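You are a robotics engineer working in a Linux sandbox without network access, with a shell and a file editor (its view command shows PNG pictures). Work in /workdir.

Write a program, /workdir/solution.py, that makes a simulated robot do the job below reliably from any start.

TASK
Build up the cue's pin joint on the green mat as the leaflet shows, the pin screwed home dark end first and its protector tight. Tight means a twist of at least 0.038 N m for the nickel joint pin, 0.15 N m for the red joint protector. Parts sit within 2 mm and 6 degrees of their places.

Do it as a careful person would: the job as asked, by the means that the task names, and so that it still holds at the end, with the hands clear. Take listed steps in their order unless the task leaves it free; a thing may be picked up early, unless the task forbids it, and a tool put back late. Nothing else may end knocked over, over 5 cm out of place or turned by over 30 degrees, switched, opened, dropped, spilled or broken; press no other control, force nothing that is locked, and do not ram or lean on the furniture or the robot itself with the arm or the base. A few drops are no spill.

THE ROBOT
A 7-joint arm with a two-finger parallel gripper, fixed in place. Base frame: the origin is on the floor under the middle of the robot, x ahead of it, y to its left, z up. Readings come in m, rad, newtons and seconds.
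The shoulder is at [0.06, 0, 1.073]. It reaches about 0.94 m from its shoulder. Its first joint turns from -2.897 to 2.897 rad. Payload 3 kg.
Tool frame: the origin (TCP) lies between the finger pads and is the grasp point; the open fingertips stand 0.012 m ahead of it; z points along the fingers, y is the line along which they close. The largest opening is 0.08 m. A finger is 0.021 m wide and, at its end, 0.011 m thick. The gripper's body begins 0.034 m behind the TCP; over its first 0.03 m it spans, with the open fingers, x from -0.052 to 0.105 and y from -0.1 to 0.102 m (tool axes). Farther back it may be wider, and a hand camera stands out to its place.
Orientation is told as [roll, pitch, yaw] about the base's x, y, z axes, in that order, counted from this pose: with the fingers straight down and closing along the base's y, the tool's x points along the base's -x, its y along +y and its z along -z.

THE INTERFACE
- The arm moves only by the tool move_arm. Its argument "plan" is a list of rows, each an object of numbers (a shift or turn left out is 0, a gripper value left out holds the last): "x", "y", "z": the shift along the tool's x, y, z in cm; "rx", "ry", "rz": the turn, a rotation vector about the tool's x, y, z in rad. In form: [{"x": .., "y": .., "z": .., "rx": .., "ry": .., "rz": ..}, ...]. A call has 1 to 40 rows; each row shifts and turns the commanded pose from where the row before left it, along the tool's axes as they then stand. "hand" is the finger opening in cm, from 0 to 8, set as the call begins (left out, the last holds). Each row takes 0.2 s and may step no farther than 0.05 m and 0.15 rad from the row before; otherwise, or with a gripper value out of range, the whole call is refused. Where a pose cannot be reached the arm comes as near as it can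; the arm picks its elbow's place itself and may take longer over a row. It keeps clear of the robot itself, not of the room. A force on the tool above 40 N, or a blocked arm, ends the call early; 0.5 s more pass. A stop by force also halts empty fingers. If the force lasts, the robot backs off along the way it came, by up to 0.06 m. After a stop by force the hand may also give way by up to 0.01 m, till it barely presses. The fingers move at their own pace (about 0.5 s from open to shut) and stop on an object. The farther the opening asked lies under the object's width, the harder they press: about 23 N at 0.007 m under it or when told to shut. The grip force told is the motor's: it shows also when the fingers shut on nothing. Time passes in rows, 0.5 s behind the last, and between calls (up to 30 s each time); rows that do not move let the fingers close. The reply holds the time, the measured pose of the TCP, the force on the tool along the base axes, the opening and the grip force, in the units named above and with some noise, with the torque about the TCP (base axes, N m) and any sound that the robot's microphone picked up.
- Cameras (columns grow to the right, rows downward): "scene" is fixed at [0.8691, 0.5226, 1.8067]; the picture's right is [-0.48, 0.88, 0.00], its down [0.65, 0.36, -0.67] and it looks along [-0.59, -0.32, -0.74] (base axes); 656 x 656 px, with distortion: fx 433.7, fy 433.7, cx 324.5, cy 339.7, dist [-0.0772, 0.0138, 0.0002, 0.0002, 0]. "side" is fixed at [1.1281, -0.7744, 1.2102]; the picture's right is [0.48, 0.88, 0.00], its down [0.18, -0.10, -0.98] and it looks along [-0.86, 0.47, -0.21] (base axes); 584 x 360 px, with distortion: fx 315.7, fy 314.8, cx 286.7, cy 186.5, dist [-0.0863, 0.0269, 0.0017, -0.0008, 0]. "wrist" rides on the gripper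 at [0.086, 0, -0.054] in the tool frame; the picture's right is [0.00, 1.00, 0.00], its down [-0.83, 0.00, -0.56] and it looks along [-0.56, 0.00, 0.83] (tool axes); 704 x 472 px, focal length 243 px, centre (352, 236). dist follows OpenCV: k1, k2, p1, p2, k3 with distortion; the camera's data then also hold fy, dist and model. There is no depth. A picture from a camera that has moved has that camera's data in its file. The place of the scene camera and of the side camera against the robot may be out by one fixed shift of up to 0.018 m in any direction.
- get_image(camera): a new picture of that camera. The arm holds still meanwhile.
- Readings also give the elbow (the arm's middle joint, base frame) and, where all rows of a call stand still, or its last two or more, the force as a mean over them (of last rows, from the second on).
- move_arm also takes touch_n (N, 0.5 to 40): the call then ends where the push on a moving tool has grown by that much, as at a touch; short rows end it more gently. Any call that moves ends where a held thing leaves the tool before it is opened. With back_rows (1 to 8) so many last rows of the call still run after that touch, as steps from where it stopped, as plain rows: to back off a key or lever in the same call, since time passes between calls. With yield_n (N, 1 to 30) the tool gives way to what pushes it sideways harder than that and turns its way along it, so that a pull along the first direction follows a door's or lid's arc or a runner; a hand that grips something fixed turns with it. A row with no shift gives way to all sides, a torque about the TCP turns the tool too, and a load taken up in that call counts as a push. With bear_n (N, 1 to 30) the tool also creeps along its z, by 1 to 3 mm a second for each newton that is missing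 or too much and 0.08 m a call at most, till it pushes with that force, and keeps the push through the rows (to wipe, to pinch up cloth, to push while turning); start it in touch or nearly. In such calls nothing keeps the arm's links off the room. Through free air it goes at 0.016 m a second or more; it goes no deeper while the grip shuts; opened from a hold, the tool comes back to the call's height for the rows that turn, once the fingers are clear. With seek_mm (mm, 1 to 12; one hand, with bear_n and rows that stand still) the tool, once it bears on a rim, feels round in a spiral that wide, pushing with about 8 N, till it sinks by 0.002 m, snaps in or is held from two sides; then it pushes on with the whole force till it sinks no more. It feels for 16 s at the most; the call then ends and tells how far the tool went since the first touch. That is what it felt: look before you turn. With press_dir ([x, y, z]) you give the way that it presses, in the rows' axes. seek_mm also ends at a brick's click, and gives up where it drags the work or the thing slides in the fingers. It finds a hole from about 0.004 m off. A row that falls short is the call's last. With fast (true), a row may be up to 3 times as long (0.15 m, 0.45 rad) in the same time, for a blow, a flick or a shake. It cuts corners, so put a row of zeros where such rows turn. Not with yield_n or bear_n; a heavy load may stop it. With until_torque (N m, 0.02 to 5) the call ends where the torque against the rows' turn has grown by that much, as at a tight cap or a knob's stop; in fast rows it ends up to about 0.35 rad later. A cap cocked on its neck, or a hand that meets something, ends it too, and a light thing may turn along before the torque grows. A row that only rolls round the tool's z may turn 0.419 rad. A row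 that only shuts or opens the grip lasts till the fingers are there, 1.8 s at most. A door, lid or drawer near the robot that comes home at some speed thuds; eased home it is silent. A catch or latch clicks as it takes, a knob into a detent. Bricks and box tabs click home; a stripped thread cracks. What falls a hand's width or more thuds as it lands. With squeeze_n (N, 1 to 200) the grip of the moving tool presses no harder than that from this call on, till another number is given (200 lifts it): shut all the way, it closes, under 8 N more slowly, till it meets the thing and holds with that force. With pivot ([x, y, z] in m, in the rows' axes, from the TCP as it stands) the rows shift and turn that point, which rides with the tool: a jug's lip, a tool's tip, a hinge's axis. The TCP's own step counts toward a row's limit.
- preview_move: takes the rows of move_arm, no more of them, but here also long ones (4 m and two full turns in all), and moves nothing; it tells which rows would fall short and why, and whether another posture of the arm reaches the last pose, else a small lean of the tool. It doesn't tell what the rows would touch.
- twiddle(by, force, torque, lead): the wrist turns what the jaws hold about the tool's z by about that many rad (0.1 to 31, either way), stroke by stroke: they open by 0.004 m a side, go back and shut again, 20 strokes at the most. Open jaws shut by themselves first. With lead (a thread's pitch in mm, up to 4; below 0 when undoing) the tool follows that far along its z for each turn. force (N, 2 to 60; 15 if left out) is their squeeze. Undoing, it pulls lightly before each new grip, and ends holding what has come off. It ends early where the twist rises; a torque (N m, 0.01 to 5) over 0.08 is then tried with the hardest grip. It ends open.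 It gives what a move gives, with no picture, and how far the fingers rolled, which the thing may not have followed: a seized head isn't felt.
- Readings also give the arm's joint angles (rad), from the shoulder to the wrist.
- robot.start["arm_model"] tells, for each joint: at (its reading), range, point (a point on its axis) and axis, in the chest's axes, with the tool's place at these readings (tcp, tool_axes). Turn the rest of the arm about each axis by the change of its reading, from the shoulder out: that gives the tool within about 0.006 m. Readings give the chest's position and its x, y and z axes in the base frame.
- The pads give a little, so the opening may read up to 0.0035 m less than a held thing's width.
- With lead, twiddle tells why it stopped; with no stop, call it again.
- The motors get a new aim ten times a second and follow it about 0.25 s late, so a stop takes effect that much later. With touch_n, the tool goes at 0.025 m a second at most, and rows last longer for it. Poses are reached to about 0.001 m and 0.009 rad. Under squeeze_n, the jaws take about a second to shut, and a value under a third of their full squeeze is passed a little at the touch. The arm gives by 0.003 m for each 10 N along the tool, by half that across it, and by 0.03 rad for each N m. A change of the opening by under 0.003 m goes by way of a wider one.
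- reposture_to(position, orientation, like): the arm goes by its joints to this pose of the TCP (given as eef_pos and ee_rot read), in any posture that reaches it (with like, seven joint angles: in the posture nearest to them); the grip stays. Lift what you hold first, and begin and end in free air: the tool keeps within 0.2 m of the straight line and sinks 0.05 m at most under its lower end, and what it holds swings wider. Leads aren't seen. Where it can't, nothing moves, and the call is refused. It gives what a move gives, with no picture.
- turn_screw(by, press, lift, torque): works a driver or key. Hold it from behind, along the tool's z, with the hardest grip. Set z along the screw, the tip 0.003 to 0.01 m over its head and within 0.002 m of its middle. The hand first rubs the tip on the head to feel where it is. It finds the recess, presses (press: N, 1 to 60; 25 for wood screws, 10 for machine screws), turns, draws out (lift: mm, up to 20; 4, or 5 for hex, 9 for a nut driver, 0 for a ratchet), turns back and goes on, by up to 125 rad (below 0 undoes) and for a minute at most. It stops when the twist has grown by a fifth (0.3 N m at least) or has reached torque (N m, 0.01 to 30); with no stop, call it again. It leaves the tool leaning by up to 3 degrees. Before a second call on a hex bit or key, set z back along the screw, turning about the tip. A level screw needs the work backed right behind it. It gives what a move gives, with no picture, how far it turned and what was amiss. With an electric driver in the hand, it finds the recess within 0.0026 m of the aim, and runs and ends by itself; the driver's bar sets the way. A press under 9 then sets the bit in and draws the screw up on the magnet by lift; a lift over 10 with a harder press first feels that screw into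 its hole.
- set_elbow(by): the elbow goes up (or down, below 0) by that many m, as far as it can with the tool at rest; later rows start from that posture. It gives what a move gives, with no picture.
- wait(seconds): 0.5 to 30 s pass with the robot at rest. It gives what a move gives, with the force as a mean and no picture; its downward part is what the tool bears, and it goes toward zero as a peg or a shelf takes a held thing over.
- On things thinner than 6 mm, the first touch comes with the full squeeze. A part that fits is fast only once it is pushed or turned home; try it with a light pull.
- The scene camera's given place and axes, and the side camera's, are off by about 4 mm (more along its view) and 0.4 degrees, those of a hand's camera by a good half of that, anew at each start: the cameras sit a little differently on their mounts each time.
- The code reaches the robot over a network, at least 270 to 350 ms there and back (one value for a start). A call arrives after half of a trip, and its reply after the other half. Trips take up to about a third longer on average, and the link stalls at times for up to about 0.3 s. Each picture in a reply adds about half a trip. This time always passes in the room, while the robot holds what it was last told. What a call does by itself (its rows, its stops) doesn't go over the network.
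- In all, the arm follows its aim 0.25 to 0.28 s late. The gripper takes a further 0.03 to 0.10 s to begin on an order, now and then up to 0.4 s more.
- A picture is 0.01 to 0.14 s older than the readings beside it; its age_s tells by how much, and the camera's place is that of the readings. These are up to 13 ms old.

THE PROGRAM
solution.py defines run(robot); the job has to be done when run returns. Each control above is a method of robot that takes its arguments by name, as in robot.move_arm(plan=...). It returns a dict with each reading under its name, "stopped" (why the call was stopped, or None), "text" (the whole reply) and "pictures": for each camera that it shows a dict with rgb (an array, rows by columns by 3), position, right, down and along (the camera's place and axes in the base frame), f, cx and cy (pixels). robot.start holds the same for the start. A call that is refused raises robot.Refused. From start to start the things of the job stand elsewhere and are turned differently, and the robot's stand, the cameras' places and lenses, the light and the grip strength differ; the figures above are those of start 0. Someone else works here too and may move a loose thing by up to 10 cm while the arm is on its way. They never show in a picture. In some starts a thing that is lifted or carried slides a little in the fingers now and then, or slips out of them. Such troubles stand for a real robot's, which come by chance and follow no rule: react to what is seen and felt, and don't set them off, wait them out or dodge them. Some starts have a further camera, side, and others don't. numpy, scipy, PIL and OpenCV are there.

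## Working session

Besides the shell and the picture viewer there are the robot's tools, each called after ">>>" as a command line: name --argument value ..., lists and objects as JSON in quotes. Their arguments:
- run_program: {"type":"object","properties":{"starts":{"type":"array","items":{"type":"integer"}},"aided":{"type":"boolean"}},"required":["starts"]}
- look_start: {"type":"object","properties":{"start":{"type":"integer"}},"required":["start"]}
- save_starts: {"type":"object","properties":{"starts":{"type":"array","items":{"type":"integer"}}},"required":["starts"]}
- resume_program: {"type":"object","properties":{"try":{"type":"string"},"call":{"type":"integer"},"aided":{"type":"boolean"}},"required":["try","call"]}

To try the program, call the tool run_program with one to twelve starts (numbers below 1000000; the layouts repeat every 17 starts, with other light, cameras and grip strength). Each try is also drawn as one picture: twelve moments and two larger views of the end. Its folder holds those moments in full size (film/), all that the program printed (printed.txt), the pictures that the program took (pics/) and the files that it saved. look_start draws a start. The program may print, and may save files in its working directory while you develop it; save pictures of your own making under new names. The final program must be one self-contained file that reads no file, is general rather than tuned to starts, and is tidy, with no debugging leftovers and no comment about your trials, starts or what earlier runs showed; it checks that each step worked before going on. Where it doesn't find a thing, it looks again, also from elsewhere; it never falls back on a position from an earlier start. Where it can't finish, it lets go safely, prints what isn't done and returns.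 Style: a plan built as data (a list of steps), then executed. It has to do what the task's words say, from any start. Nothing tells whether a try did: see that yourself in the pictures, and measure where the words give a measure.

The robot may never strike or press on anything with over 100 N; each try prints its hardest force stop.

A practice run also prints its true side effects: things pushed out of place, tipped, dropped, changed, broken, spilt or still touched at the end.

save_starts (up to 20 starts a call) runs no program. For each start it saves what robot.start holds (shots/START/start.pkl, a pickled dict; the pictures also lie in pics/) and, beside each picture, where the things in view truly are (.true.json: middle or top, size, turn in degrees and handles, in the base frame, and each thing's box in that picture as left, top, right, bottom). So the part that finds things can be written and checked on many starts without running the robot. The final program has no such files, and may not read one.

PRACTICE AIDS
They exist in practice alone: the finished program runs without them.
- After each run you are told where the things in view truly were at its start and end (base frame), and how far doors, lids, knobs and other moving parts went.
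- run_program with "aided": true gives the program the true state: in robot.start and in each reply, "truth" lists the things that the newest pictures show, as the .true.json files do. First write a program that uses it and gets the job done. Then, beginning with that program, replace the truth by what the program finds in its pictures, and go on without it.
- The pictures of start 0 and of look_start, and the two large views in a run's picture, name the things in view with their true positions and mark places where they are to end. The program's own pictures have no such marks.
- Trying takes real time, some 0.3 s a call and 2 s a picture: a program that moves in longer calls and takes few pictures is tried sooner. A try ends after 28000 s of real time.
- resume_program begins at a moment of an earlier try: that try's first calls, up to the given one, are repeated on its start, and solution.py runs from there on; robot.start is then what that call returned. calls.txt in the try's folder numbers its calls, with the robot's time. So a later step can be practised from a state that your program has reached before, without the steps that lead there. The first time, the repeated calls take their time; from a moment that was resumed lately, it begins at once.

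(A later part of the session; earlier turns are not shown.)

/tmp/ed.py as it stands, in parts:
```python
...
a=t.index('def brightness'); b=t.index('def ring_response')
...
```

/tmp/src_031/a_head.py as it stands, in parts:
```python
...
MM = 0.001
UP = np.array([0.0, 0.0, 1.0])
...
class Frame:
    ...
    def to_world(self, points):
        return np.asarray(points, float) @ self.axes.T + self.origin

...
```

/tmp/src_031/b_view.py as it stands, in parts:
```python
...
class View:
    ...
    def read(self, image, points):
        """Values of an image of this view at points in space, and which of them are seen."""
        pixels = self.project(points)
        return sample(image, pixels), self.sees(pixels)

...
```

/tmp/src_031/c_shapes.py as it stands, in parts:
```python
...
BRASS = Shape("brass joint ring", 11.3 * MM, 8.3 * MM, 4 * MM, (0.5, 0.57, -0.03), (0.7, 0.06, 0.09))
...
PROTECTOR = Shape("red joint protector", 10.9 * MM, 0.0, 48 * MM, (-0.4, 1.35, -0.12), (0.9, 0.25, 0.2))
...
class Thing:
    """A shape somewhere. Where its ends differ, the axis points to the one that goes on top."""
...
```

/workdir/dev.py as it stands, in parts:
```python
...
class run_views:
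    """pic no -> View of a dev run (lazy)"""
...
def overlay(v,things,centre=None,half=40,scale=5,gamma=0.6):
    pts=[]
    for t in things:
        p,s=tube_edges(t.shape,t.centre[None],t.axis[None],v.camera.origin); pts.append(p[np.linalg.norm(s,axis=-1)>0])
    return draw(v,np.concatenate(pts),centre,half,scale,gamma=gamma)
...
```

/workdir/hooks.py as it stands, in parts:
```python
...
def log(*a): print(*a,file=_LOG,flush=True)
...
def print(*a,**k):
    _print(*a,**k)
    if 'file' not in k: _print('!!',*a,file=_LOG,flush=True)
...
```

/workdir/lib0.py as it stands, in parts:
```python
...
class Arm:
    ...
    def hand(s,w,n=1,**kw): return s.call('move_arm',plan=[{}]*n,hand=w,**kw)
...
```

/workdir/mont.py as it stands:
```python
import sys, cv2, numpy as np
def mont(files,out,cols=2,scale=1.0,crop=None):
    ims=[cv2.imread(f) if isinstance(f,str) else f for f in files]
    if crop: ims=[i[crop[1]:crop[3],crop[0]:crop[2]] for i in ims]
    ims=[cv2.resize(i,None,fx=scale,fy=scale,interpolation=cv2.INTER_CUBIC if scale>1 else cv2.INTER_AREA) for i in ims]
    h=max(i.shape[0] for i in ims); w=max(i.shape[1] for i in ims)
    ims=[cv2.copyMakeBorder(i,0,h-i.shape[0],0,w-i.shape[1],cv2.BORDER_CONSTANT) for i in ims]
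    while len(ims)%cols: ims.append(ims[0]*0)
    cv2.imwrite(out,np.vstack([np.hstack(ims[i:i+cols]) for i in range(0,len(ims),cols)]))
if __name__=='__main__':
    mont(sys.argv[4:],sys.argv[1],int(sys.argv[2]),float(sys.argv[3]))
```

>>> run_program --starts '[85,86,87,88,89,90,91,92,93]' --aided false

```text
start 85: the program ran to its end; ended at 917 s after 297 calls; force stops 0; side effects: none; picture: runs/031_start85/film.png
truly, at the start (base frame, m): black joint ring middle [0.177, 0.398, 0.742], turned -114.0 degrees; purple stitch ring middle [0.395, 0.512, 0.743], turned 178.0 degrees; brass joint ring middle [0.119, 0.538, 0.742], turned 170.0 degrees; cream joint collar middle [0.259, 0.496, 0.753], turned 34.0 degrees; nickel joint pin middle [0.371, 0.453, 0.788], turned 0.0 degrees; red joint protector middle [0.39, 0.389, 0.751], turned -180.0 degrees; white mailer right outer wall middle [-0.128, 0.5, 0.741], turned to -0.0 degrees (shut 90.0, open 0.0); white mailer right wall top middle [-0.095, 0.5, 0.741], turned to 0.0 degrees (shut 90.0, open 0.0); white mailer right front ear middle [-0.138, 0.417, 0.741], turned to -0.0 degrees (shut 90.0, open 0.0); white mailer right inner wall middle [-0.062, 0.5, 0.741], turned to 0.0 degrees (shut 90.0, open 0.0); white mailer right back ear middle [-0.138, 0.583, 0.741], turned to 0.0 degrees (shut 90.0, open 0.0); white mailer middle [-0.245, 0.5, 0.741], turned 0.0 degrees; white mailer front wall middle [-0.245, 0.416, 0.741], turned to 0.0 degrees (shut 90.0, open 0.0); blue chalk box middle [0.04, 0.478, 0.751], turned 8.0 degrees; white mailer back wall middle [-0.245, 0.585, 0.741], turned to -0.0 degrees (shut 90.0, open 0.0); green tip tin middle [0.04, 0.573, 0.748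], turned -6.0 degrees
truly, at the end (base frame, m): black joint ring middle [0.29, 0.603, 0.794], turned -114.0 degrees; purple stitch ring middle [0.29, 0.603, 0.799], turned 178.0 degrees; brass joint ring middle [0.29, 0.603, 0.804], turned 126.0 degrees; cream joint collar middle [0.29, 0.603, 0.814], turned 39.0 degrees; nickel joint pin middle [0.29, 0.603, 0.822], turned 16.0 degrees; red joint protector middle [0.29, 0.603, 0.847], turned 86.0 degrees; joint parts board middle [0.289, 0.452, 0.755], turned 0.0 degrees; screw-in bumper middle [0.61, 0.583, 0.875], turned 0.0 degrees; cream butt cap middle [0.61, 0.583, 0.872], turned 0.0 degrees; blue chalk box middle [0.04, 0.478, 0.751], turned 8.0 degrees; green tip tin middle [0.04, 0.573, 0.748], turned -6.0 degrees; cracked sleeve middle [0.61, 0.583, 0.818], turned 0.0 degrees; pin joint leaflet middle [0.246, 0.857, 0.873], turned 7.0 degrees; white mailer right inner wall middle [-0.062, 0.5, 0.741], turned to 0.0 degrees (shut 90.0, open 0.0)
truly, parts that move: white mailer right outer wall turns from 90 (shut) to 0 (open) degrees: -0 at the start, -0 to -0 on the way, -0 at the end; white mailer right wall top turns from 90 (shut) to 0 (open) degrees: 0 at the start, 0 to 0 on the way, 0 at the end; white mailer right front ear turns from 90 (shut) to 0 (open) degrees: -0 at the start, -0 to -0 on the way, -0 at the end; white mailer right inner wall turns from 90 (shut) to 0 (open) degrees: 0 at the start, 0 to 0 on the way, 0 at the end; white mailer right back ear turns from 90 (shut) to 0 (open) degrees: 0 at the start, 0 to 0 on the way, 0 at the end; white mailer front wall turns from 90 (shut) to 0 (open) degrees: 0 at the start, 0 to 0 on the way, 0 at the end; white mailer back wall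 turns from 90 (shut) to 0 (open) degrees: -0 at the start, -0 to -0 on the way, -0 at the end; white mailer right lid wing turns from 90 (shut) to 0 (open) degrees: 0 at the start, 0 to 0 on the way, 0 at the end
put on the protector: the red joint protector is not to be seen
The pin joint is built.

start 86: the program ran to its end; ended at 925 s after 302 calls; force stops 0; side effects: none; picture: runs/031_start86/film.png
truly, at the start (base frame, m): black joint ring middle [0.566, 0.457, 0.742], turned 154.0 degrees; purple stitch ring middle [0.283, 0.503, 0.743], turned 176.0 degrees; brass joint ring middle [0.509, 0.461, 0.747], turned -161.0 degrees; cream joint collar middle [0.542, 0.393, 0.758], turned 104.0 degrees; nickel joint pin middle [0.502, 0.42, 0.788], turned -6.0 degrees; red joint protector middle [0.218, 0.466, 0.764], turned 60.0 degrees; blue chalk box middle [0.14, 0.478, 0.751], turned 8.0 degrees; white mailer right inner wall middle [0.038, 0.5, 0.741], turned to 0.0 degrees (shut 90.0, open 0.0); white mailer right front ear middle [-0.038, 0.417, 0.741], turned to -0.0 degrees (shut 90.0, open 0.0); white mailer right wall top middle [0.005, 0.5, 0.741], turned to 0.0 degrees (shut 90.0, open 0.0); white mailer right outer wall middle [-0.028, 0.5, 0.741], turned to -0.0 degrees (shut 90.0, open 0.0); green tip tin middle [0.14, 0.573, 0.748], turned -6.0 degrees; white mailer front wall middle [-0.145, 0.416, 0.741], turned to 0.0 degrees (shut 90.0, open 0.0); white mailer right back ear middle [-0.038, 0.583, 0.741], turned to 0.0 degrees (shut 90.0, open 0.0); white mailer middle [-0.145, 0.5, 0.741], turned 0.0 degrees
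truly, at the end (base frame, m): purple stitch ring middle [0.39, 0.603, 0.799], turned -176.0 degrees; brass joint ring middle [0.39, 0.603, 0.804], turned 170.0 degrees; cream joint collar middle [0.39, 0.603, 0.814], turned 74.0 degrees; red joint protector middle [0.39, 0.603, 0.847], turned 49.0 degrees; joint parts board middle [0.422, 0.428, 0.755], turned -6.0 degrees; screw-in bumper middle [0.71, 0.583, 0.875], turned 0.0 degrees; cream butt cap middle [0.71, 0.583, 0.872], turned 0.0 degrees; blue chalk box middle [0.14, 0.478, 0.751], turned 8.0 degrees; green tip tin middle [0.14, 0.573, 0.748], turned -6.0 degrees; cracked sleeve middle [0.71, 0.583, 0.818], turned 0.0 degrees; pin joint leaflet middle [0.34, 0.818, 0.873], turned -5.0 degrees; white mailer right inner wall middle [0.038, 0.5, 0.741], turned to 0.0 degrees (shut 90.0, open 0.0)
truly, parts that move: white mailer right inner wall turns from 90 (shut) to 0 (open) degrees: 0 at the start, 0 to 0 on the way, 0 at the end; white mailer right front ear turns from 90 (shut) to 0 (open) degrees: -0 at the start, -0 to -0 on the way, -0 at the end; white mailer right wall top turns from 90 (shut) to 0 (open) degrees: 0 at the start, 0 to 0 on the way, 0 at the end; white mailer right outer wall turns from 90 (shut) to 0 (open) degrees: -0 at the start, -0 to -0 on the way, -0 at the end; white mailer front wall turns from 90 (shut) to 0 (open) degrees: 0 at the start, 0 to 0 on the way, 0 at the end; white mailer right back ear turns from 90 (shut) to 0 (open) degrees: 0 at the start, 0 to 0 on the way, 0 at the end; white mailer right lid wing turns from 90 (shut) to 0 (open) degrees: 0 at the start, 0 to 0 on the way, 0 at the end; white mailer back wall turns from 90 (shut) to 0 (open) degrees: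 -0 at the start, -0 to -0 on the way, -0 at the end
The pin joint is built.

start 87: the program ran to its end; ended at 914 s after 264 calls; force stops 0; side effects: none; picture: runs/031_start87/film.png
truly, at the start (base frame, m): black joint ring middle [0.41, 0.553, 0.742], turned 86.0 degrees; purple stitch ring middle [0.232, 0.559, 0.743], turned 123.0 degrees; brass joint ring middle [0.314, 0.456, 0.742], turned -157.0 degrees; cream joint collar middle [0.505, 0.442, 0.748], turned -117.0 degrees; nickel joint pin middle [0.471, 0.503, 0.788], turned 0.0 degrees; red joint protector middle [0.303, 0.563, 0.764], turned 129.0 degrees; joint parts board middle [0.39, 0.503, 0.755], turned 0.0 degrees
truly, at the end (base frame, m): purple stitch ring middle [0.39, 0.653, 0.799], turned 61.0 degrees; brass joint ring middle [0.39, 0.653, 0.804], turned -174.0 degrees; cream joint collar middle [0.39, 0.653, 0.814], turned -131.0 degrees; red joint protector middle [0.39, 0.653, 0.847], turned 128.0 degrees; joint parts board middle [0.39, 0.503, 0.755], turned 0.0 degrees; pin joint leaflet middle [0.317, 0.822, 0.873], turned -11.0 degrees; cream butt cap middle [0.71, 0.633, 0.872], turned 0.0 degrees; blue chalk box middle [0.14, 0.528, 0.751], turned 8.0 degrees; cracked sleeve middle [0.71, 0.633, 0.818], turned 0.0 degrees; green tip tin middle [0.14, 0.623, 0.748], turned -6.0 degrees; white mailer right inner wall middle [0.038, 0.55, 0.741], turned to 0.0 degrees (shut 90.0, open 0.0)
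truly, parts that move: white mailer right inner wall turns from 90 (shut) to 0 (open) degrees: 0 at the start, 0 to 0 on the way, 0 at the end; white mailer right wall top turns from 90 (shut) to 0 (open) degrees: 0 at the start, 0 to 0 on the way, 0 at the end; white mailer right outer wall turns from 90 (shut) to 0 (open) degrees: -0 at the start, -0 to -0 on the way, -0 at the end; white mailer right front ear turns from 90 (shut) to 0 (open) degrees: -0 at the start, -0 to -0 on the way, -0 at the end; white mailer right back ear turns from 90 (shut) to 0 (open) degrees: 0 at the start, 0 to 0 on the way, 0 at the end; white mailer right lid wing turns from 90 (shut) to 0 (open) degrees: 0 at the start, 0 to 0 on the way, 0 at the end; white mailer front wall turns from 90 (shut) to 0 (open) degrees: 0 at the start, 0 to 0 on the way, 0 at the end; white mailer back wall turns from 90 (shut) to 0 (open) degrees: -0 at the start, -0 to -0 on the way, -0 at the end
The pin joint is built.

start 88: the program ran to its end; ended at 924 s after 299 calls; force stops 0; side effects: none; picture: runs/031_start88/film.png
truly, at the start (base frame, m): purple stitch ring middle [0.379, 0.429, 0.743], turned 115.0 degrees; brass joint ring middle [0.289, 0.49, 0.742], turned -162.0 degrees; cream joint collar middle [0.305, 0.505, 0.75], turned 169.0 degrees; nickel joint pin middle [0.415, 0.549, 0.788], turned -1.0 degrees; red joint protector middle [0.488, 0.573, 0.774], turned 178.0 degrees; joint parts board middle [0.334, 0.551, 0.755], turned -1.0 degrees
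truly, at the end (base frame, m): black joint ring middle [0.34, 0.653, 0.794], turned 151.0 degrees; purple stitch ring middle [0.34, 0.653, 0.799], turned 135.0 degrees; brass joint ring middle [0.34, 0.653, 0.804], turned -129.0 degrees; cream joint collar middle [0.34, 0.653, 0.814], turned 171.0 degrees; red joint protector middle [0.34, 0.653, 0.847], turned -163.0 degrees; joint parts board middle [0.334, 0.551, 0.755], turned -2.0 degrees; cream butt cap middle [0.66, 0.633, 0.872], turned 0.0 degrees; blue chalk box middle [0.09, 0.528, 0.751], turned 8.0 degrees; cracked sleeve middle [0.66, 0.633, 0.818], turned 0.0 degrees; green tip tin middle [0.09, 0.623, 0.748], turned -6.0 degrees; pin joint leaflet middle [0.277, 0.894, 0.873], turned -18.0 degrees; white mailer right inner wall middle [-0.012, 0.55, 0.741], turned to 0.0 degrees (shut 90.0, open 0.0)
truly, parts that move: white mailer right inner wall turns from 90 (shut) to 0 (open) degrees: 0 at the start, 0 to 0 on the way, 0 at the end; white mailer right wall top turns from 90 (shut) to 0 (open) degrees: 0 at the start, 0 to 0 on the way, 0 at the end; white mailer right outer wall turns from 90 (shut) to 0 (open) degrees: -0 at the start, -0 to -0 on the way, -0 at the end; white mailer right front ear turns from 90 (shut) to 0 (open) degrees: -0 at the start, -0 to -0 on the way, -0 at the end; white mailer right back ear turns from 90 (shut) to 0 (open) degrees: 0 at the start, 0 to 0 on the way, 0 at the end; white mailer right lid wing turns from 90 (shut) to 0 (open) degrees: 0 at the start, 0 to 0 on the way, 0 at the end; white mailer front wall turns from 90 (shut) to 0 (open) degrees: 0 at the start, 0 to 0 on the way, 0 at the end; white mailer back wall turns from 90 (shut) to 0 (open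) degrees: -0 at the start, -0 to -0 on the way, -0 at the end
put on the black joint ring: the fingers did not get the black joint ring
The pin joint is built.

start 89: the program ran to its end; ended at 1298 s after 417 calls; force stops 2, the hardest at 40 N; side effects: none; picture: runs/031_start89/film.png
truly, at the start (base frame, m): cream joint collar middle [0.288, 0.564, 0.751], turned 2.0 degrees; nickel joint pin middle [0.329, 0.508, 0.788], turned -1.0 degrees; red joint protector middle [0.341, 0.393, 0.764], turned 137.0 degrees; screw-in bumper middle [0.51, 0.583, 0.875], turned 0.0 degrees; cream butt cap middle [0.51, 0.583, 0.872], turned 0.0 degrees; red trim ring middle [0.51, 0.583, 0.858], turned 0.0 degrees; black stitch ring middle [0.51, 0.583, 0.853], turned 0.0 degrees; joint parts board middle [0.248, 0.51, 0.755], turned -1.0 degrees; cracked sleeve middle [0.51, 0.583, 0.818], turned 0.0 degrees; sleeve middle [0.615, 0.458, 0.772], turned 0.0 degrees
truly, at the end (base frame, m): black joint ring middle [0.19, 0.603, 0.794], turned -117.0 degrees; purple stitch ring middle [0.19, 0.603, 0.799], turned 81.0 degrees; brass joint ring middle [0.19, 0.603, 0.804], turned -45.0 degrees; cream joint collar middle [0.19, 0.603, 0.814], turned 59.0 degrees; red joint protector middle [0.19, 0.603, 0.847], turned 159.0 degrees; joint parts board middle [0.248, 0.51, 0.755], turned -1.0 degrees; screw-in bumper middle [0.51, 0.583, 0.875], turned 0.0 degrees; cream butt cap middle [0.51, 0.583, 0.872], turned 0.0 degrees; blue chalk box middle [-0.06, 0.478, 0.751], turned 8.0 degrees; cracked sleeve middle [0.51, 0.583, 0.818], turned 0.0 degrees; pin joint leaflet middle [0.12, 0.811, 0.873], turned 4.0 degrees; green tip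 tin middle [-0.06, 0.573, 0.748], turned -6.0 degrees; white mailer right inner wall middle [-0.162, 0.5, 0.741], turned to 0.0 degrees (shut 90.0, open 0.0)
truly, parts that move: white mailer right inner wall turns from 90 (shut) to 0 (open) degrees: 0 at the start, 0 to 0 on the way, 0 at the end; white mailer right wall top turns from 90 (shut) to 0 (open) degrees: 0 at the start, 0 to 0 on the way, 0 at the end; white mailer right outer wall turns from 90 (shut) to 0 (open) degrees: -0 at the start, -0 to -0 on the way, -0 at the end; white mailer right front ear turns from 90 (shut) to 0 (open) degrees: -0 at the start, -0 to -0 on the way, -0 at the end; white mailer right back ear turns from 90 (shut) to 0 (open) degrees: 0 at the start, 0 to 0 on the way, 0 at the end; white mailer right lid wing turns from 90 (shut) to 0 (open) degrees: 0 at the start, 0 to 0 on the way, 0 at the end; white mailer front wall turns from 90 (shut) to 0 (open) degrees: 0 at the start, 0 to 0 on the way, 0 at the end; white mailer back wall turns from 90 (shut) to 0 (open) degrees: -0 at the start, -0 to -0 on the way, -0 at the end
put on the purple stitch ring: the purple stitch ring does not go on
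put on the brass joint ring: the hand met something on its way down
put on the brass joint ring: a move was stopped (stopped in row 21: the held thing left the tool; the commanded pose is now the measured one)
The pin joint is built.

start 90: the program ran to its end; ended at 852 s after 277 calls; force stops 0; side effects: none; picture: runs/031_start90/film.png
truly, at the start (base frame, m): black joint ring middle [0.202, 0.533, 0.742], turned 24.0 degrees; purple stitch ring middle [0.508, 0.553, 0.743], turned 41.0 degrees; brass joint ring middle [0.293, 0.448, 0.742], turned 118.0 degrees; cream joint collar middle [0.306, 0.584, 0.748], turned 36.0 degrees; nickel joint pin middle [0.458, 0.507, 0.788], turned -2.0 degrees; red joint protector middle [0.478, 0.71, 0.764], turned -87.0 degrees; joint parts board middle [0.377, 0.509, 0.755], turned -2.0 degrees; blue chalk box middle [0.14, 0.528, 0.751], turned 8.0 degrees
truly, at the end (base frame, m): black joint ring middle [0.39, 0.653, 0.794], turned -82.0 degrees; purple stitch ring middle [0.39, 0.653, 0.799], turned 39.0 degrees; brass joint ring middle [0.39, 0.653, 0.804], turned 110.0 degrees; cream joint collar middle [0.39, 0.653, 0.814], turned 30.0 degrees; red joint protector middle [0.39, 0.653, 0.847], turned -177.0 degrees; joint parts board middle [0.377, 0.509, 0.755], turned -2.0 degrees; screw-in bumper middle [0.71, 0.633, 0.875], turned 0.0 degrees; cream butt cap middle [0.71, 0.633, 0.872], turned 0.0 degrees; blue chalk box middle [0.14, 0.528, 0.751], turned 8.0 degrees; green tip tin middle [0.14, 0.623, 0.748], turned -6.0 degrees; cracked sleeve middle [0.71, 0.633, 0.818], turned 0.0 degrees; white mailer right inner wall middle [0.038, 0.55, 0.741], turned to 0.0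 degrees (shut 90.0, open 0.0)
truly, parts that move: white mailer right inner wall turns from 90 (shut) to 0 (open) degrees: 0 at the start, 0 to 0 on the way, 0 at the end; white mailer right wall top turns from 90 (shut) to 0 (open) degrees: 0 at the start, 0 to 0 on the way, 0 at the end; white mailer right outer wall turns from 90 (shut) to 0 (open) degrees: -0 at the start, -0 to -0 on the way, -0 at the end; white mailer right front ear turns from 90 (shut) to 0 (open) degrees: -0 at the start, -0 to -0 on the way, -0 at the end; white mailer right back ear turns from 90 (shut) to 0 (open) degrees: 0 at the start, 0 to 0 on the way, 0 at the end; white mailer right lid wing turns from 90 (shut) to 0 (open) degrees: 0 at the start, 0 to 0 on the way, 0 at the end; white mailer front wall turns from 90 (shut) to 0 (open) degrees: 0 at the start, 0 to 0 on the way, 0 at the end; white mailer back wall turns from 90 (shut) to 0 (open) degrees: -0 at the start, -0 to -0 on the way, -0 at the end
The pin joint is built.

start 91: the program ran to its end; ended at 908 s after 291 calls; force stops 0; side effects: none; picture: runs/031_start91/film.png
truly, at the start (base frame, m): black joint ring middle [0.602, 0.274, 0.742], turned -140.0 degrees; purple stitch ring middle [0.404, 0.284, 0.743], turned 5.0 degrees; brass joint ring middle [0.692, 0.083, 0.742], turned -113.0 degrees; cream joint collar middle [0.546, 0.346, 0.748], turned 79.0 degrees; nickel joint pin middle [0.59, 0.188, 0.788], turned -45.0 degrees; red joint protector middle [0.818, 0.235, 0.764], turned -116.0 degrees; blue chalk box middle [0.402, 0.416, 0.751], turned -37.0 degrees; green tip tin middle [0.469, 0.483, 0.748], turned -51.0 degrees; white mailer right inner wall middle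 [0.345, 0.503, 0.741], turned to 0.0 degrees (shut 90.0, open 0.0); white mailer right wall top middle [0.322, 0.527, 0.741], turned to 0.0 degrees (shut 90.0, open 0.0); white mailer right outer wall middle [0.298, 0.55, 0.741], turned to -0.0 degrees (shut 90.0, open 0.0); white mailer right front ear middle [0.233, 0.499, 0.741], turned to -0.0 degrees (shut 90.0, open 0.0); white mailer right back ear middle [0.35, 0.616, 0.741], turned to 0.0 degrees (shut 90.0, open 0.0); joint parts board middle [0.532, 0.246, 0.755], turned -45.0 degrees; white mailer right lid wing middle [0.406, 0.681, 0.741], turned to 0.0 degrees (shut 90.0, open 0.0); white mailer middle [0.216, 0.633, 0.741], turned -45.0 degrees
truly, at the end (base frame, m): black joint ring middle [0.667, 0.327, 0.794], turned -140.0 degrees; purple stitch ring middle [0.667, 0.327, 0.799], turned -10.0 degrees; brass joint ring middle [0.667, 0.327, 0.804], turned -37.0 degrees; cream joint collar middle [0.667, 0.327, 0.814], turned 71.0 degrees; red joint protector middle [0.667, 0.327, 0.847], turned -101.0 degrees; joint parts board middle [0.532, 0.245, 0.755], turned -45.0 degrees; screw-in bumper middle [0.879, 0.087, 0.875], turned -45.0 degrees; cream butt cap middle [0.879, 0.087, 0.872], turned -45.0 degrees; blue chalk box middle [0.402, 0.416, 0.751], turned -37.0 degrees; cracked sleeve middle [0.879, 0.087, 0.818], turned -45.0 degrees; green tip tin middle [0.469, 0.483, 0.748], turned -51.0 degrees; pin joint leaflet middle [0.803, 0.537, 0.873], turned -33.0 degrees; white mailer right inner wall middle [0.345, 0.503, 0.741], turned to 0.0 degrees (shut 90.0, open 0.0)
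truly, parts that move: white mailer right inner wall turns from 90 (shut) to 0 (open) degrees: 0 at the start, 0 to 0 on the way, 0 at the end; white mailer right wall top turns from 90 (shut) to 0 (open) degrees: 0 at the start, 0 to 0 on the way, 0 at the end; white mailer right outer wall turns from 90 (shut) to 0 (open) degrees: -0 at the start, -0 to -0 on the way, -0 at the end; white mailer right front ear turns from 90 (shut) to 0 (open) degrees: -0 at the start, -0 to -0 on the way, -0 at the end; white mailer right back ear turns from 90 (shut) to 0 (open) degrees: 0 at the start, 0 to 0 on the way, 0 at the end; white mailer right lid wing turns from 90 (shut) to 0 (open) degrees: 0 at the start, 0 to 0 on the way, 0 at the end; white mailer front wall turns from 90 (shut) to 0 (open) degrees: 0 at the start, 0 to 0 on the way, 0 at the end; white mailer back wall turns from 90 (shut) to 0 (open) degrees: -0 at the start, -0 to -0 on the way, -0 at the end
put on the protector: the red joint protector is no longer where it was
The pin joint is built.

start 92: the program ran to its end; ended at 1042 s after 331 calls; force stops 0; side effects: none; picture: runs/031_start92/film.png
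truly, at the start (base frame, m): black joint ring middle [0.393, 0.498, 0.747], turned 161.0 degrees; purple stitch ring middle [0.264, 0.36, 0.743], turned -148.0 degrees; cream joint collar middle [0.375, 0.395, 0.748], turned -79.0 degrees; nickel joint pin middle [0.386, 0.456, 0.788], turned -1.0 degrees; red joint protector middle [0.173, 0.663, 0.764], turned -124.0 degrees; joint parts board middle [0.305, 0.458, 0.755], turned -1.0 degrees; screw-in bumper middle [0.66, 0.583, 0.875], turned 0.0 degrees; cream butt cap middle [0.66, 0.583, 0.872], turned 0.0 degrees; cracked sleeve middle [0.66, 0.583, 0.818], turned 0.0 degrees; blue chalk box middle [0.09, 0.478, 0.751], turned 8.0 degrees; green tip tin middle [0.09, 0.573, 0.748], turned -6.0 degrees
truly, at the end (base frame, m): black joint ring middle [0.34, 0.603, 0.794], turned 136.0 degrees; purple stitch ring middle [0.34, 0.603, 0.799], turned -148.0 degrees; brass joint ring middle [0.34, 0.603, 0.804], turned -82.0 degrees; cream joint collar middle [0.34, 0.603, 0.814], turned -89.0 degrees; red joint protector middle [0.34, 0.603, 0.847], turned -147.0 degrees; joint parts board middle [0.304, 0.458, 0.755], turned -1.0 degrees; screw-in bumper middle [0.66, 0.583, 0.875], turned 0.0 degrees; cream butt cap middle [0.66, 0.583, 0.872], turned 0.0 degrees; blue chalk box middle [0.09, 0.478, 0.751], turned 8.0 degrees; green tip tin middle [0.09, 0.573, 0.748], turned -6.0 degrees; cracked sleeve middle [0.66, 0.583, 0.818], turned 0.0 degrees; pin joint leaflet middle [0.257, 0.867, 0.873], turned -8.0 degrees; white mailer right inner wall middle [-0.012, 0.5, 0.741], turned to 0.0 degrees (shut 90.0, open 0.0)
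truly, parts that move: white mailer right inner wall turns from 90 (shut) to 0 (open) degrees: 0 at the start, 0 to 0 on the way, 0 at the end; white mailer right wall top turns from 90 (shut) to 0 (open) degrees: 0 at the start, 0 to 0 on the way, 0 at the end; white mailer right outer wall turns from 90 (shut) to 0 (open) degrees: -0 at the start, -0 to -0 on the way, -0 at the end; white mailer right front ear turns from 90 (shut) to 0 (open) degrees: -0 at the start, -0 to -0 on the way, -0 at the end; white mailer right back ear turns from 90 (shut) to 0 (open) degrees: 0 at the start, 0 to 0 on the way, 0 at the end; white mailer right lid wing turns from 90 (shut) to 0 (open) degrees: 0 at the start, 0 to 0 on the way, 0 at the end; white mailer front wall turns from 90 (shut) to 0 (open) degrees: 0 at the start, 0 to 0 on the way, 0 at the end; white mailer back wall turns from 90 (shut) to 0 (open) degrees: -0 at the start, -0 to -0 on the way, -0 at the end
put on the black joint ring: the fingertips do not get down beside the black joint ring
put on the brass joint ring: the fingertips do not get down beside the brass joint ring
The pin joint is built.

start 93: the program ran to its end; ended at 900 s after 286 calls; force stops 0; side effects: none; picture: runs/031_start93/film.png
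truly, at the start (base frame, m): black joint ring middle [0.514, 0.475, 0.742], turned 139.0 degrees; purple stitch ring middle [0.284, 0.486, 0.743], turned -111.0 degrees; brass joint ring middle [0.509, 0.499, 0.742], turned -72.0 degrees; cream joint collar middle [0.433, 0.492, 0.748], turned 87.0 degrees; nickel joint pin middle [0.422, 0.566, 0.788], turned -2.0 degrees; red joint protector middle [0.456, 0.725, 0.764], turned 143.0 degrees
truly, at the end (base frame, m): purple stitch ring middle [0.34, 0.703, 0.799], turned -106.0 degrees; brass joint ring middle [0.34, 0.703, 0.804], turned -67.0 degrees; cream joint collar middle [0.34, 0.703, 0.814], turned 109.0 degrees; red joint protector middle [0.34, 0.703, 0.847], turned -169.0 degrees; joint parts board middle [0.341, 0.57, 0.755], turned -2.0 degrees; screw-in bumper middle [0.66, 0.683, 0.875], turned 0.0 degrees; cream butt cap middle [0.66, 0.683, 0.872], turned 0.0 degrees; blue chalk box middle [0.09, 0.578, 0.751], turned 8.0 degrees; green tip tin middle [0.09, 0.673, 0.748], turned -6.0 degrees; cracked sleeve middle [0.66, 0.683, 0.818], turned 0.0 degrees; pin joint leaflet middle [0.277, 0.952, 0.873], turned 5.0 degrees; white mailer right inner wall middle [-0.012, 0.6, 0.741], turned to 0.0 degrees (shut 90.0, open 0.0)
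truly, parts that move: white mailer right inner wall turns from 90 (shut) to 0 (open) degrees: 0 at the start, 0 to 0 on the way, 0 at the end; white mailer right wall top turns from 90 (shut) to 0 (open) degrees: 0 at the start, 0 to 0 on the way, 0 at the end; white mailer right outer wall turns from 90 (shut) to 0 (open) degrees: -0 at the start, -0 to -0 on the way, -0 at the end; white mailer right front ear turns from 90 (shut) to 0 (open) degrees: -0 at the start, -0 to -0 on the way, -0 at the end; white mailer right back ear turns from 90 (shut) to 0 (open) degrees: 0 at the start, 0 to 0 on the way, 0 at the end; white mailer right lid wing turns from 90 (shut) to 0 (open) degrees: 0 at the start, 0 to 0 on the way, 0 at the end
put on the protector: the hand met something on its way down
The pin joint is built.
```

```bash
cd /workdir; python summ.py 031 | cut -c1-420
```

```text
031_start85:
  black sc0.74 dn1.6 m(0.9 0.6) s2:1.3 AT0.36
  purpl sc0.67 dn0.6 s2:-0.1 AT0.32
  brass sc0.76 dn0.7 m(-0.9 -1.1) s2:1.6 AT0.21
  cream sc0.70 tilt29/ lean-21 dn0.2 m(-0.4 0.5) s2:1.8 AT0.35
  pin sc0.50 m(-1.6 0.1) s2:2.4 s2:2.4 s4:2.4 s8:2.4 C0.43/9.5 scr C0.47/0.1 tig C0.48/0.4
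  prote sc0.12 tilt90/ sc0.11 tilt90/ !!the red joint protector is not to be seen
  prote sc0.67 tilt90/ dark0.12 dark0.06 lean-36 dn2.2 s2:0.4 C0.72/8.7 scr C0.76/-1.5 tig C0.71/-2.2 DONE real 1090 cpu 48 mb 261
031_start86:
  black sc0.64 room1.5 dn-0.2 m(-1.8 -0.5) s2:0.1 AT0.37
  purpl sc0.71 dn-0.8 s2:-0.7 AT0.34
  brass sc0.67 tilt25/ SLIDE [ 0. 40.  0.] lean -14 room 5.0 sc0.74 room-0.9 dn0.4 m(-1.6 -0.2) m(0.6 -0.3) m(-1.2 0.0) s2:1.4 AT0.22
  cream sc0.69 lean9 dn1.5 s2:1.0 AT0.36
  pin sc0.50 m(-1.9 -0.1) s2:1.6 C0.44/10.5 scr C0.47/0.7 tig C0.48/-1.7
  prote sc0.73 m(-3.3 -0.4) s2:3.6 s2:3.6 s4:3.6 s8:3.6 C0.66/8.0 scr C0.72/-2.2 tig C0.70/-1.1 DONE real 1119 cpu 70 mb 261
031_start87:
  black sc0.74 room0.2 dn0.1 s2:-0.1 AT0.40
  purpl sc0.72 dn0.4 m(-2.8 -0.2) s2:1.2 AT0.35
  brass sc0.83 dn1.2 s2:0.2 AT0.19
  cream sc0.75 dn0.1 m(-1.1 -0.8) m(-1.5 0.2) s2:1.6 AT0.23
  pin sc0.52 m(-2.5 0.1) s2:-0.1 C0.46/8.2 scr C0.45/-1.6 tig C0.46/-0.3
  prote sc0.77 s2:-0.8 C0.69/8.1 scr C0.69/-1.3 tig C0.68/-1.7 DONE real 1126 cpu 47 mb 261
031_start88:
  black sc0.63 tilt29/ lean23 dn0.3 !!the fingers did not get the black joint ring
  black AF0.02 sc0.67 dn1.0 s2:0.6 AT0.35
  purpl sc0.65 dn0.4 s2:0.7 AT0.31
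  brass sc0.74 dn-0.4 m(-1.5 0.1) m(-0.8 -0.0) m(1.8 0.0) s2:2.3 s2:2.2 s4:-0.2 AT0.18
  cream sc0.71 dn-1.0 m(-0.9 -0.3) s2:0.7 AT0.37
  pin sc0.49 m(0.6 1.0) s2:0.8 C0.43/10.2 scr C0.43/-1.8 tig C0.44/-0.8
  prote sc0.67 s2:-1.0 C0.69/8.0 scr C0.71/-1.4 tig C0.68/-1.6 DONE real 1140 cpu 72 mb 261
031_start89:
  black sc0.79 dn0.5 s2:-0.1 AT0.35
  purpl sc0.63 tilt37/ lean-37 dn1.6 m(-1.6 -1.0) m(-0.1 -0.9) m(1.1 0.1) m(-5.7 0.0) m(5.7 0.3) !!the purple stitch ring does not go on SETDOWN dn0.7
  purpl AF0.05 sc0.75 dn-0.9 s2:-1.0 AT0.40
  brass sc0.53 room0.2 !!the hand met something on its way down
  brass AF0.04 sc0.68 room-0.4 dn-1.6 !!a move was stopped (stopped in row 21: the held thing left the tool; t
  brass AF0.04 sc0.74 dn-0.7 m(-1.0 -0.3) s2:0.7 AT0.21
  cream sc0.73 tilt90/ MK room2.8 dn-0.9 SETDOWN <<#261 stopped in row 21: the force on the tool passed its limit>> <<#262 stopped in row 2: the force on the tool passed its limit >> dn0.8 sc0.74 tilt90/ lean24 room3.6 dn0.2 s2:2.8 s2:2.8 s4:2.4 s8:1.3 AT0.36
  pin sc0.52 m(-0.7 0.1) m(-0.5 -0.5) m(1.7 0.9) s2:0.1 C0.48/9.5 scr C0.47/-2.5 tig C0.47/-3.2
  prote sc0.72 s2:0.8 C0.71/8.1 scr C0.75/-3.7 tig C0.73/-2.3 DONE real 1516 cpu 108 mb 261
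031_start90:
  black sc0.71 dn-0.3 m(-1.2 -0.2) m(-0.7 0.3) m(1.4 0.4) s2:2.3 s2:2.3 s4:2.3 s8:2.3 AT0.41
  purpl sc0.72 room3.9 dn0.2 s2:0.6 AT0.34
  brass sc0.84 dn0.8 s2:0.5 AT0.24
  cream sc0.81 dn0.2 m(-1.5 0.1) m(0.2 0.6) m(0.7 0.1) s2:0.5 AT0.34
  pin sc0.56 s2:1.1 C0.49/8.9 scr C0.51/0.8 tig C0.51/1.0
  prote sc0.79 lean-20 s2:-0.0 C0.75/8.9 scr C0.72/-1.0 tig C0.76/-2.0 DONE real 1025 cpu 46 mb 261
031_start91:
  black sc0.77 dn-0.7 s2:-0.4 AT0.41
  purpl sc0.75 dn1.2 s2:0.9 AT0.37
  brass sc0.60 dn-0.6 s2:-0.7 AT0.21
  cream sc0.81 dn0.6 m(-1.1 0.7) m(1.4 0.8) m(0.4 0.7) s2:1.6 AT0.37
  pin sc0.53 m(-1.2 0.2) s2:2.1 s2:2.1 s4:2.1 s8:2.1 C0.46/6.9 scr C0.50/-0.3 tig C0.50/-1.0
  prote sc0.77 !!the red joint protector is no longer where it was
  prote C0.19/-3.0 sc0.76 s2:0.7 C0.76/7.1 scr C0.76/-1.9 tig C0.75/-2.0 DONE real 1100 cpu 54 mb 261
031_start92:
  black sc0.65 tilt32/ lean-20 dn3.7 !!the fingertips do not get down beside the black joint ring
  black AF0.02 sc0.67 tilt30/ lean-29 dn1.8 s2:2.4 s2:2.4 s4:2.3 s8:2.3 AT0.42
  purpl sc0.68 dn2.4 m(-2.4 -0.5) m(2.9 -0.1) s2:-0.3 AT0.40
  brass sc0.75 dn3.3 !!the fingertips do not get down beside the brass joint ring
  brass AF0.05 sc0.81 dn1.1 s2:0.9 AT0.28
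  cream sc0.82 dn2.1 m(-2.5 -0.0) m(0.7 0.2) s2:1.3 AT0.36
  pin sc0.56 m(-1.0 0.2) s2:1.0 C0.50/9.4 scr C0.52/0.7 tig C0.52/0.7
  prote sc0.71 s2:-0.3 C0.79/7.6 scr C0.79/-1.2 tig C0.78/-1.4 DONE real 1253 cpu 78 mb 261
031_start93:
  black sc0.80 room3.6 dn-0.4 s2:1.1 AT0.42
  purpl sc0.79 dn-0.0 m(-1.3 -0.4) m(2.3 -1.2) s2:0.9 AT0.37
  brass sc0.83 dn0.6 m(1.6 -1.0) s2:0.1 AT0.29
  cream sc0.82 dn1.1 s2:0.5 AT0.38
  pin sc0.58 m(-0.7 -2.1) s2:-0.9 C0.50/8.2 scr C0.54/-1.4 tig C0.52/-0.5
  prote sc0.78 lean20 !!the hand met something on its way down SETDOWN
  prote C0.20/-2.4 sc0.81 lean9 s2:0.4 C0.76/8.0 scr C0.78/-2.5 tig C0.79/-2.1 DONE real 1078 cpu 54 mb 261
```

```bash
cd /workdir && grep -n -B22 -A14 "#261 " runs/031_start89/log.txt | cut -c1-230; echo; grep -n -B8 -A6 "met something" runs/031_start93/log.txt | cut -c1-230; echo; grep -n -B9 -A1 "met something" runs/031_start89/log.txt | cut -c1-230; grep SURVEY runs/031_start*/log.txt | cut -c1-200 | awk '!s[substr($1,1,18)]++'
```

```text
283-  ARRIVED pic 61 True 0.21
284-STEP put on the cream collar real 811 cpu 93
285-    #241 mv8 t659 p 288.7 538.4 878.6 r -0.01 -0.00 1.65 F 0.3 -0.2 0.2 M -0.04 w 33.0 g 0 
286-    #243 mv21 t665 p 312.7 565.6 877.7 r -0.00 0.01 -3.06 F -0.0 0.1 0.2 M 0.00 w 33.0 g 0 
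287-    #245 mv19 t670 p 290.8 589.9 877.4 r 0.00 -0.00 -1.70 F 0.1 0.0 -0.1 M 0.02 w 33.0 g 0 
288-  CLOSE pic 64 cream [286.6 564.2 751.7] tilt 90 sc 0.73 rating 0.73
289-  POSE [287.  562.1 752.7] MAKESHIFT yaw 0.55 lean 0 w 40 low 1 cost 11.6 room 2.8
290-    #248 mv3 hand=3.99 t678 p 290.8 589.9 877.4 r 0.00 -0.00 -1.69 F 0.1 0.1 0.1 M -0.03 w 39.8 g 0 
291-    #249 mv28 t685 p 287.2 562.3 870.7 r 0.00 0.00 1.74 F -0.1 0.0 -0.1 M 0.05 w 39.8 g 0 
292-    #250 mv23 touch_n=3 t690 p 287.7 560.8 782.5 r 0.00 0.00 1.74 F 0.2 0.1 0.5 M -0.02 w 39.8 g 0 
293-  ONE pic 65 cream [288.9 563.3 751.7] tilt 90 sc 0.57 moved [ 2.2 -0.9  0. ]
294-    #252 mv8 touch_n=3 t694 p 286.4 563.5 757.0 r 0.00 0.00 1.73 F -0.1 0.6 0.0 M 0.01 w 39.8 g 0 
295-    #253 mv22 touch_n=1.5 t698 p 288.4 561.0 752.4 r 0.00 0.00 1.73 F 0.4 0.8 1.2 M 0.03 w 39.8 g 0 stopped in row 18: TOUCH
296-    #254 mv4 bear_n=1.5 t700 p 288.4 561.0 752.3 r 0.00 0.00 1.73 F -0.2 -0.8 2.0 M -0.02 w 39.8 g 0 
297-    #255 mv6 t702 p 286.2 562.0 751.8 r 0.00 0.00 1.73 F 0.2 0.0 0.4 M 0.02 w 39.7 g 0 
298-  DOWN -0.9
299-    #256 mv3 hand=0 t704 p 286.2 562.0 751.8 r 0.00 0.00 1.73 F 0.1 0.1 0.2 M 0.01 w 21.4 g 39 
300-    #257 mv11 t707 p 287.4 562.2 871.9 r 0.00 0.00 1.73 F -0.4 -0.2 -0.6 M 0.00 w 21.4 g 39 
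301-  HELD [-2.1  0.   1. ] pitch 90.0
302-  SETDOWN [-139.7 -192.1   12.2] yaw 1.73
303-    #259 mv11 t711 p 53.5 411.1 871.7 r -0.01 0.00 1.74 F 0.1 -0.8 0.0 M 0.00 w 21.3 g 39 
304-    #260 mv30 touch_n=3 t718 p 51.3 409.7 757.4 r -0.00 -0.00 1.74 F 0.1 0.4 -0.2 M -0.02 w 21.3 g 39 
305:    #261 mv22 touch_n=1.5 t723 p 50.6 410.1 751.8 r -0.00 -0.00 1.74 F 0.5 -0.9 0.1 M 0.00 w 21.3 g 38 stopped in row 21: the force on the tool passed its limit at 40 N (the readings are from after the stop)
306-    #262 mv4 bear_n=1.5 t724 p 50.6 410.1 751.6 r -0.00 -0.00 1.74 F -0.4 -1.0 2.4 M -0.03 w 21.3 g 39 stopped in row 2: the force on the tool passed its limit at 40 N (the readings are from after the stop)
307-    #263 mv6 t726 p 51.1 410.8 753.3 r -0.00 -0.00 1.74 F -0.1 0.1 -0.0 M -0.02 w 21.3 g 39 
308-  DOWN 0.8
309-    #264 mv3 hand=3.99 t728 p 51.2 410.8 753.3 r -0.00 -0.00 1.74 F 0.1 -0.1 0.1 M 0.00 w 39.9 g 0 
310-    #265 mv11 t731 p 51.5 410.6 869.3 r -0.00 -0.00 1.74 F 0.0 0.3 0.5 M 0.01 w 39.9 g 0 
311-    #266 mv6 t733 p 52.6 388.0 878.2 r -0.00 -0.00 1.74 F 0.1 -0.3 -0.2 M 0.00 w 39.9 g 0 
312-    #268 mv21 t739 p 76.8 415.6 877.1 r -0.00 -0.01 -2.98 F -0.2 -0.0 -0.1 M 0.01 w 39.9 g 0 
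313-    #270 mv21 t744 p 46.2 437.8 878.1 r 0.01 -0.00 -1.41 F 0.2 0.1 -0.0 M -0.02 w 39.9 g 0 
314-  CLOSE pic 68 cream [ 50.  414.1 751.7] tilt 90 sc 0.74 rating 0.74
315-  POSE [ 50.5 411.7 755.9]  yaw 0.20 lean 24 w 37 low 1 cost 0.3 room 3.6
316-    #273 mv3 hand=3.68 t748 p 46.2 437.8 878.1 r 0.01 -0.00 -1.41 F -0.3 -0.1 0.1 M 0.02 w 37.2 g 0 
317-    #274 mv32 t755 p 51.3 411.9 886.1 r -0.00 -0.42 1.80 F -0.2 -0.2 -0.2 M 0.01 w 37.2 g 0 
318-    #275 mv27 touch_n=3 t761 p 52.6 410.3 787.3 r -0.00 -0.42 1.80 F 0.0 -0.5 0.0 M -0.01 w 37.2 g 0 
319-  ONE pic 69 cream [ 51.3 414.1 751.7] tilt 90 sc 0.57 moved [1.3 0.  0. ]

255-    #221 mv14 t642 p 456.5 725.6 915.5 r 0.00 -0.35 0.79 F 0.4 -0.1 -1.1 M 0.01 w 20.9 g 27 
256-  HELD [0. 0. 2.] pitch 20.1
257-  POSE [340.4 702.8 858.8]  yaw 0.38 lean 20 w 32 low 0 cost 0.0 room 5.0
258-    #223 mv14 t646 p 340.0 703.8 918.1 r 0.01 -0.35 1.56 F -0.0 0.1 0.1 M 0.01 w 20.9 g 26 
259-  ONE pic 50 red [340.  710.1 907. ] tilt 0 sc 0.63 moved [-0.2  5.9 -0. ]
260-  ONE pic 50 red [340.4 704.6 908.2] tilt 0 sc 0.63 moved [0.2 0.4 1.2]
261-  HELD [-5.5  0.   4. ] pitch 20.1
262-    #225 mv6 touch_n=3 t649 p 339.8 696.7 903.0 r 0.00 -0.35 1.57 F -0.1 0.8 1.3 M -0.03 w 20.9 g 27 stopped in row 6: TOUCH
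263:!! put on the protector: the hand met something on its way down
264-STEP let go real 783 cpu 50
265-    #226 mv2 t650 p 339.7 696.7 913.5 r 0.00 -0.35 1.57 F 0.0 -0.7 -0.7 M 0.02 w 20.9 g 27 
266-  SETDOWN [138.3 -16.4  25.9] yaw 1.31
267-    #228 mv7 t653 p 479.2 685.7 914.9 r -0.00 -0.35 1.31 F 0.5 -0.1 -0.5 M 0.00 w 20.9 g 26 
268-    #229 mv38 touch_n=3 t661 p 481.4 688.3 782.5 r -0.00 -0.35 1.31 F 0.2 -0.1 -0.3 M 0.00 w 20.9 g 27 stopped in row 36: TOUCH
269-    #230 mv3 hand=3.58 t663 p 481.4 688.3 782.6 r -0.00 -0.35 1.31 F -0.1 0.0 0.1 M 0.02 w 35.9 g 0 

181-    #153 mv9 t399 p 172.8 525.5 877.9 r -0.00 0.00 -0.29 F 0.2 0.1 -0.4 M 0.01 w 80.0 g 0 
182-    #155 mv21 t405 p 188.5 493.3 878.1 r -0.00 0.00 1.31 F 0.0 -0.1 0.0 M -0.02 w 80.0 g 0 
183-  CLOSE pic 40 brass [196.9 517.  752.3] tilt 0 sc 0.53 rating 0.53
184-  POSE [196.9 517.  762.7]  yaw 1.18 lean 0 w 37 low 1 cost 2.6 room 0.2
185-    #158 mv3 hand=3.66 t414 p 188.5 493.3 878.1 r -0.00 0.00 1.31 F -0.1 0.1 -0.1 M 0.01 w 36.1 g 0 
186-    #159 mv16 t418 p 195.0 518.0 869.4 r 0.00 0.00 2.49 F -0.1 0.2 -0.1 M 0.03 w 36.1 g 0 
187-    #160 mv21 touch_n=3 t424 p 196.0 516.8 792.6 r 0.00 0.00 2.49 F 0.2 -0.5 0.5 M -0.01 w 36.1 g 0 
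188-  ONE pic 41 brass [196.9 517.5 752.3] tilt 0 sc 0.53 moved [-0.   0.5 -0. ]
189-    #162 mv8 touch_n=3 t427 p 195.8 518.3 769.8 r 0.00 0.00 2.49 F -0.9 -0.7 0.4 M 0.01 w 36.1 g 0 stopped in row 8: TOUCH
190:!! put on the brass joint ring: the hand met something on its way down
191-STEP let go real 546 cpu 55
runs/031_start85/log.txt:SURVEY pic 12 station [289.8 603.3 738.9] cue [289.7 603.  739.4] board [   0.2 -150.9   -0. ] mount [ 87.8   0.5 -53.9]
runs/031_start86/log.txt:SURVEY pic 12 station [390.  603.3 739.2] cue [390.1 602.1 739.8] board [  31.5 -176.2   -0. ] mount [ 86.6   0.4 -58.1]
runs/031_start87/log.txt:SURVEY pic 12 station [389.  653.1 739.6] cue [389.7 652.5 740.1] board [   0.1 -150.3   -0. ] mount [ 82.2  -0.4 -50.3]
runs/031_start88/log.txt:SURVEY pic 12 station [339.5 653.6 739.6] cue [339.9 653.4 740. ] board [  -5.9 -102.5   -0. ] mount [ 84.2   0.9 -54.7]
runs/031_start89/log.txt:SURVEY pic 12 station [189.9 603.6 740.3] cue [189.8 602.8 740.7] board [ 58.2 -93.4  -0. ] mount [ 83.8  -1.1 -52.8]
runs/031_start90/log.txt:SURVEY pic 12 station [389.7 653.2 739.7] cue [390.3 653.  739.7] board [ -13.1 -144.3   -0. ] mount [ 88.2   0.8 -56.7]
runs/031_start91/log.txt:SURVEY pic 12 station [667.2 327.9 739.5] cue [666.8 327.8 739.7] board [ -37.2 -153.9   -0. ] mount [ 86.7   0.8 -56.7]
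runs/031_start92/log.txt:SURVEY pic 12 station [338.9 602.4 738.4] cue [339.7 602.8 739.2] board [ -34.1 -145.6   -0. ] mount [ 85.    0.  -57.9]
runs/031_start93/log.txt:SURVEY pic 12 station [340.8 703.4 739.8] cue [340.4 703.5 739.7] board [   1.2 -133.9   -0. ] mount [ 89.    1.3 -61.1]
```

```bash
cd /workdir && cat > /tmp/l93.py <<'EOF'
exec(open('/workdir/dev.py').read())
V=run_views('runs/031_start93'); ims=[]
L=open('runs/031_start93/log.txt').read().split('\n')
ks=[int(l.split()[2]) for l in L if l.startswith('  ONE') and ' red ' in l]; print(ks)
for k in (50,ks[-1]):
    v=V[k]; t=Thing(PROTECTOR,v.hand.to_world([0,0,2*MM]),UP); ims.append(overlay(v,[t],half=90,scale=2))
V=run_views('runs/031_start89')
for k in (40,41):
    v=V[k]; ims.append(overlay(v,[Thing(BRASS,np.array([196.9,517,752.3])*MM,UP)],half=90,scale=2))
cv2.imwrite('v/a.png',np.hstack(ims))
EOF
python /tmp/l93.py; grep -n -A8 "STEP put on the protector" runs/031_start85/log.txt | grep -v "#" | cut -c1-200; grep -n " red " runs/031_start85/log.txt | cut -c1-150; sed -n 258,262p runs/031_start89/calls.txt | cut -c1-200
```

```text
[49, 50, 50, 55, 56, 56]
253:STEP put on the protector real 748 cpu 38
257-  CLOSE pic 50 red [389.  385.5 749.8] tilt 90 sc 0.12 rating 0.12
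261-  CLOSE pic 53 red [389.9 386.7 749.8] tilt 90 sc 0.11 rating 0.11
--
266:STEP put on the protector real 784 cpu 40
273-SURVEY pic 58 station [289.8 603.3 738.9] cue [289.7 603.  739.4] board [  -1.3 -151.2   -0. ] mount [ 87.8   0.5 -53.9]
274-  WHERE
18:   red [390.8 389.  749.8] tilt 90 sc 0.77 ['0.77', '0.77', '0.41', '0.40']
257:  CLOSE pic 50 red [389.  385.5 749.8] tilt 90 sc 0.12 rating 0.12
261:  CLOSE pic 53 red [389.9 386.7 749.8] tilt 90 sc 0.11 rating 0.11
262:!! put on the protector: the red joint protector is not to be seen
275:   red [486.9 380.7 749.8] tilt 90 sc 0.68 ['0.68', '0.68', '0.43', '0.38']
279:  CLOSE pic 61 red [487.1 380.4 749.8] tilt 90 sc 0.67 rating 0.67
286:  ONE pic 62 red [485.6 382.4 749.8] tilt 90 sc 0.71 moved [-1.5  2.   0. ]
297:  ONE pic 63 red [289.7 608.1 943.9] tilt 0 sc 0.83 moved [-0.2  5.8  3.2]
306:  OFFER red [0. 0.] True
258 707.6 s preview_move
259 710.8 s move_arm
260 717.6 s move_arm
261 722.6 s move_arm
262 723.9 s move_arm
```

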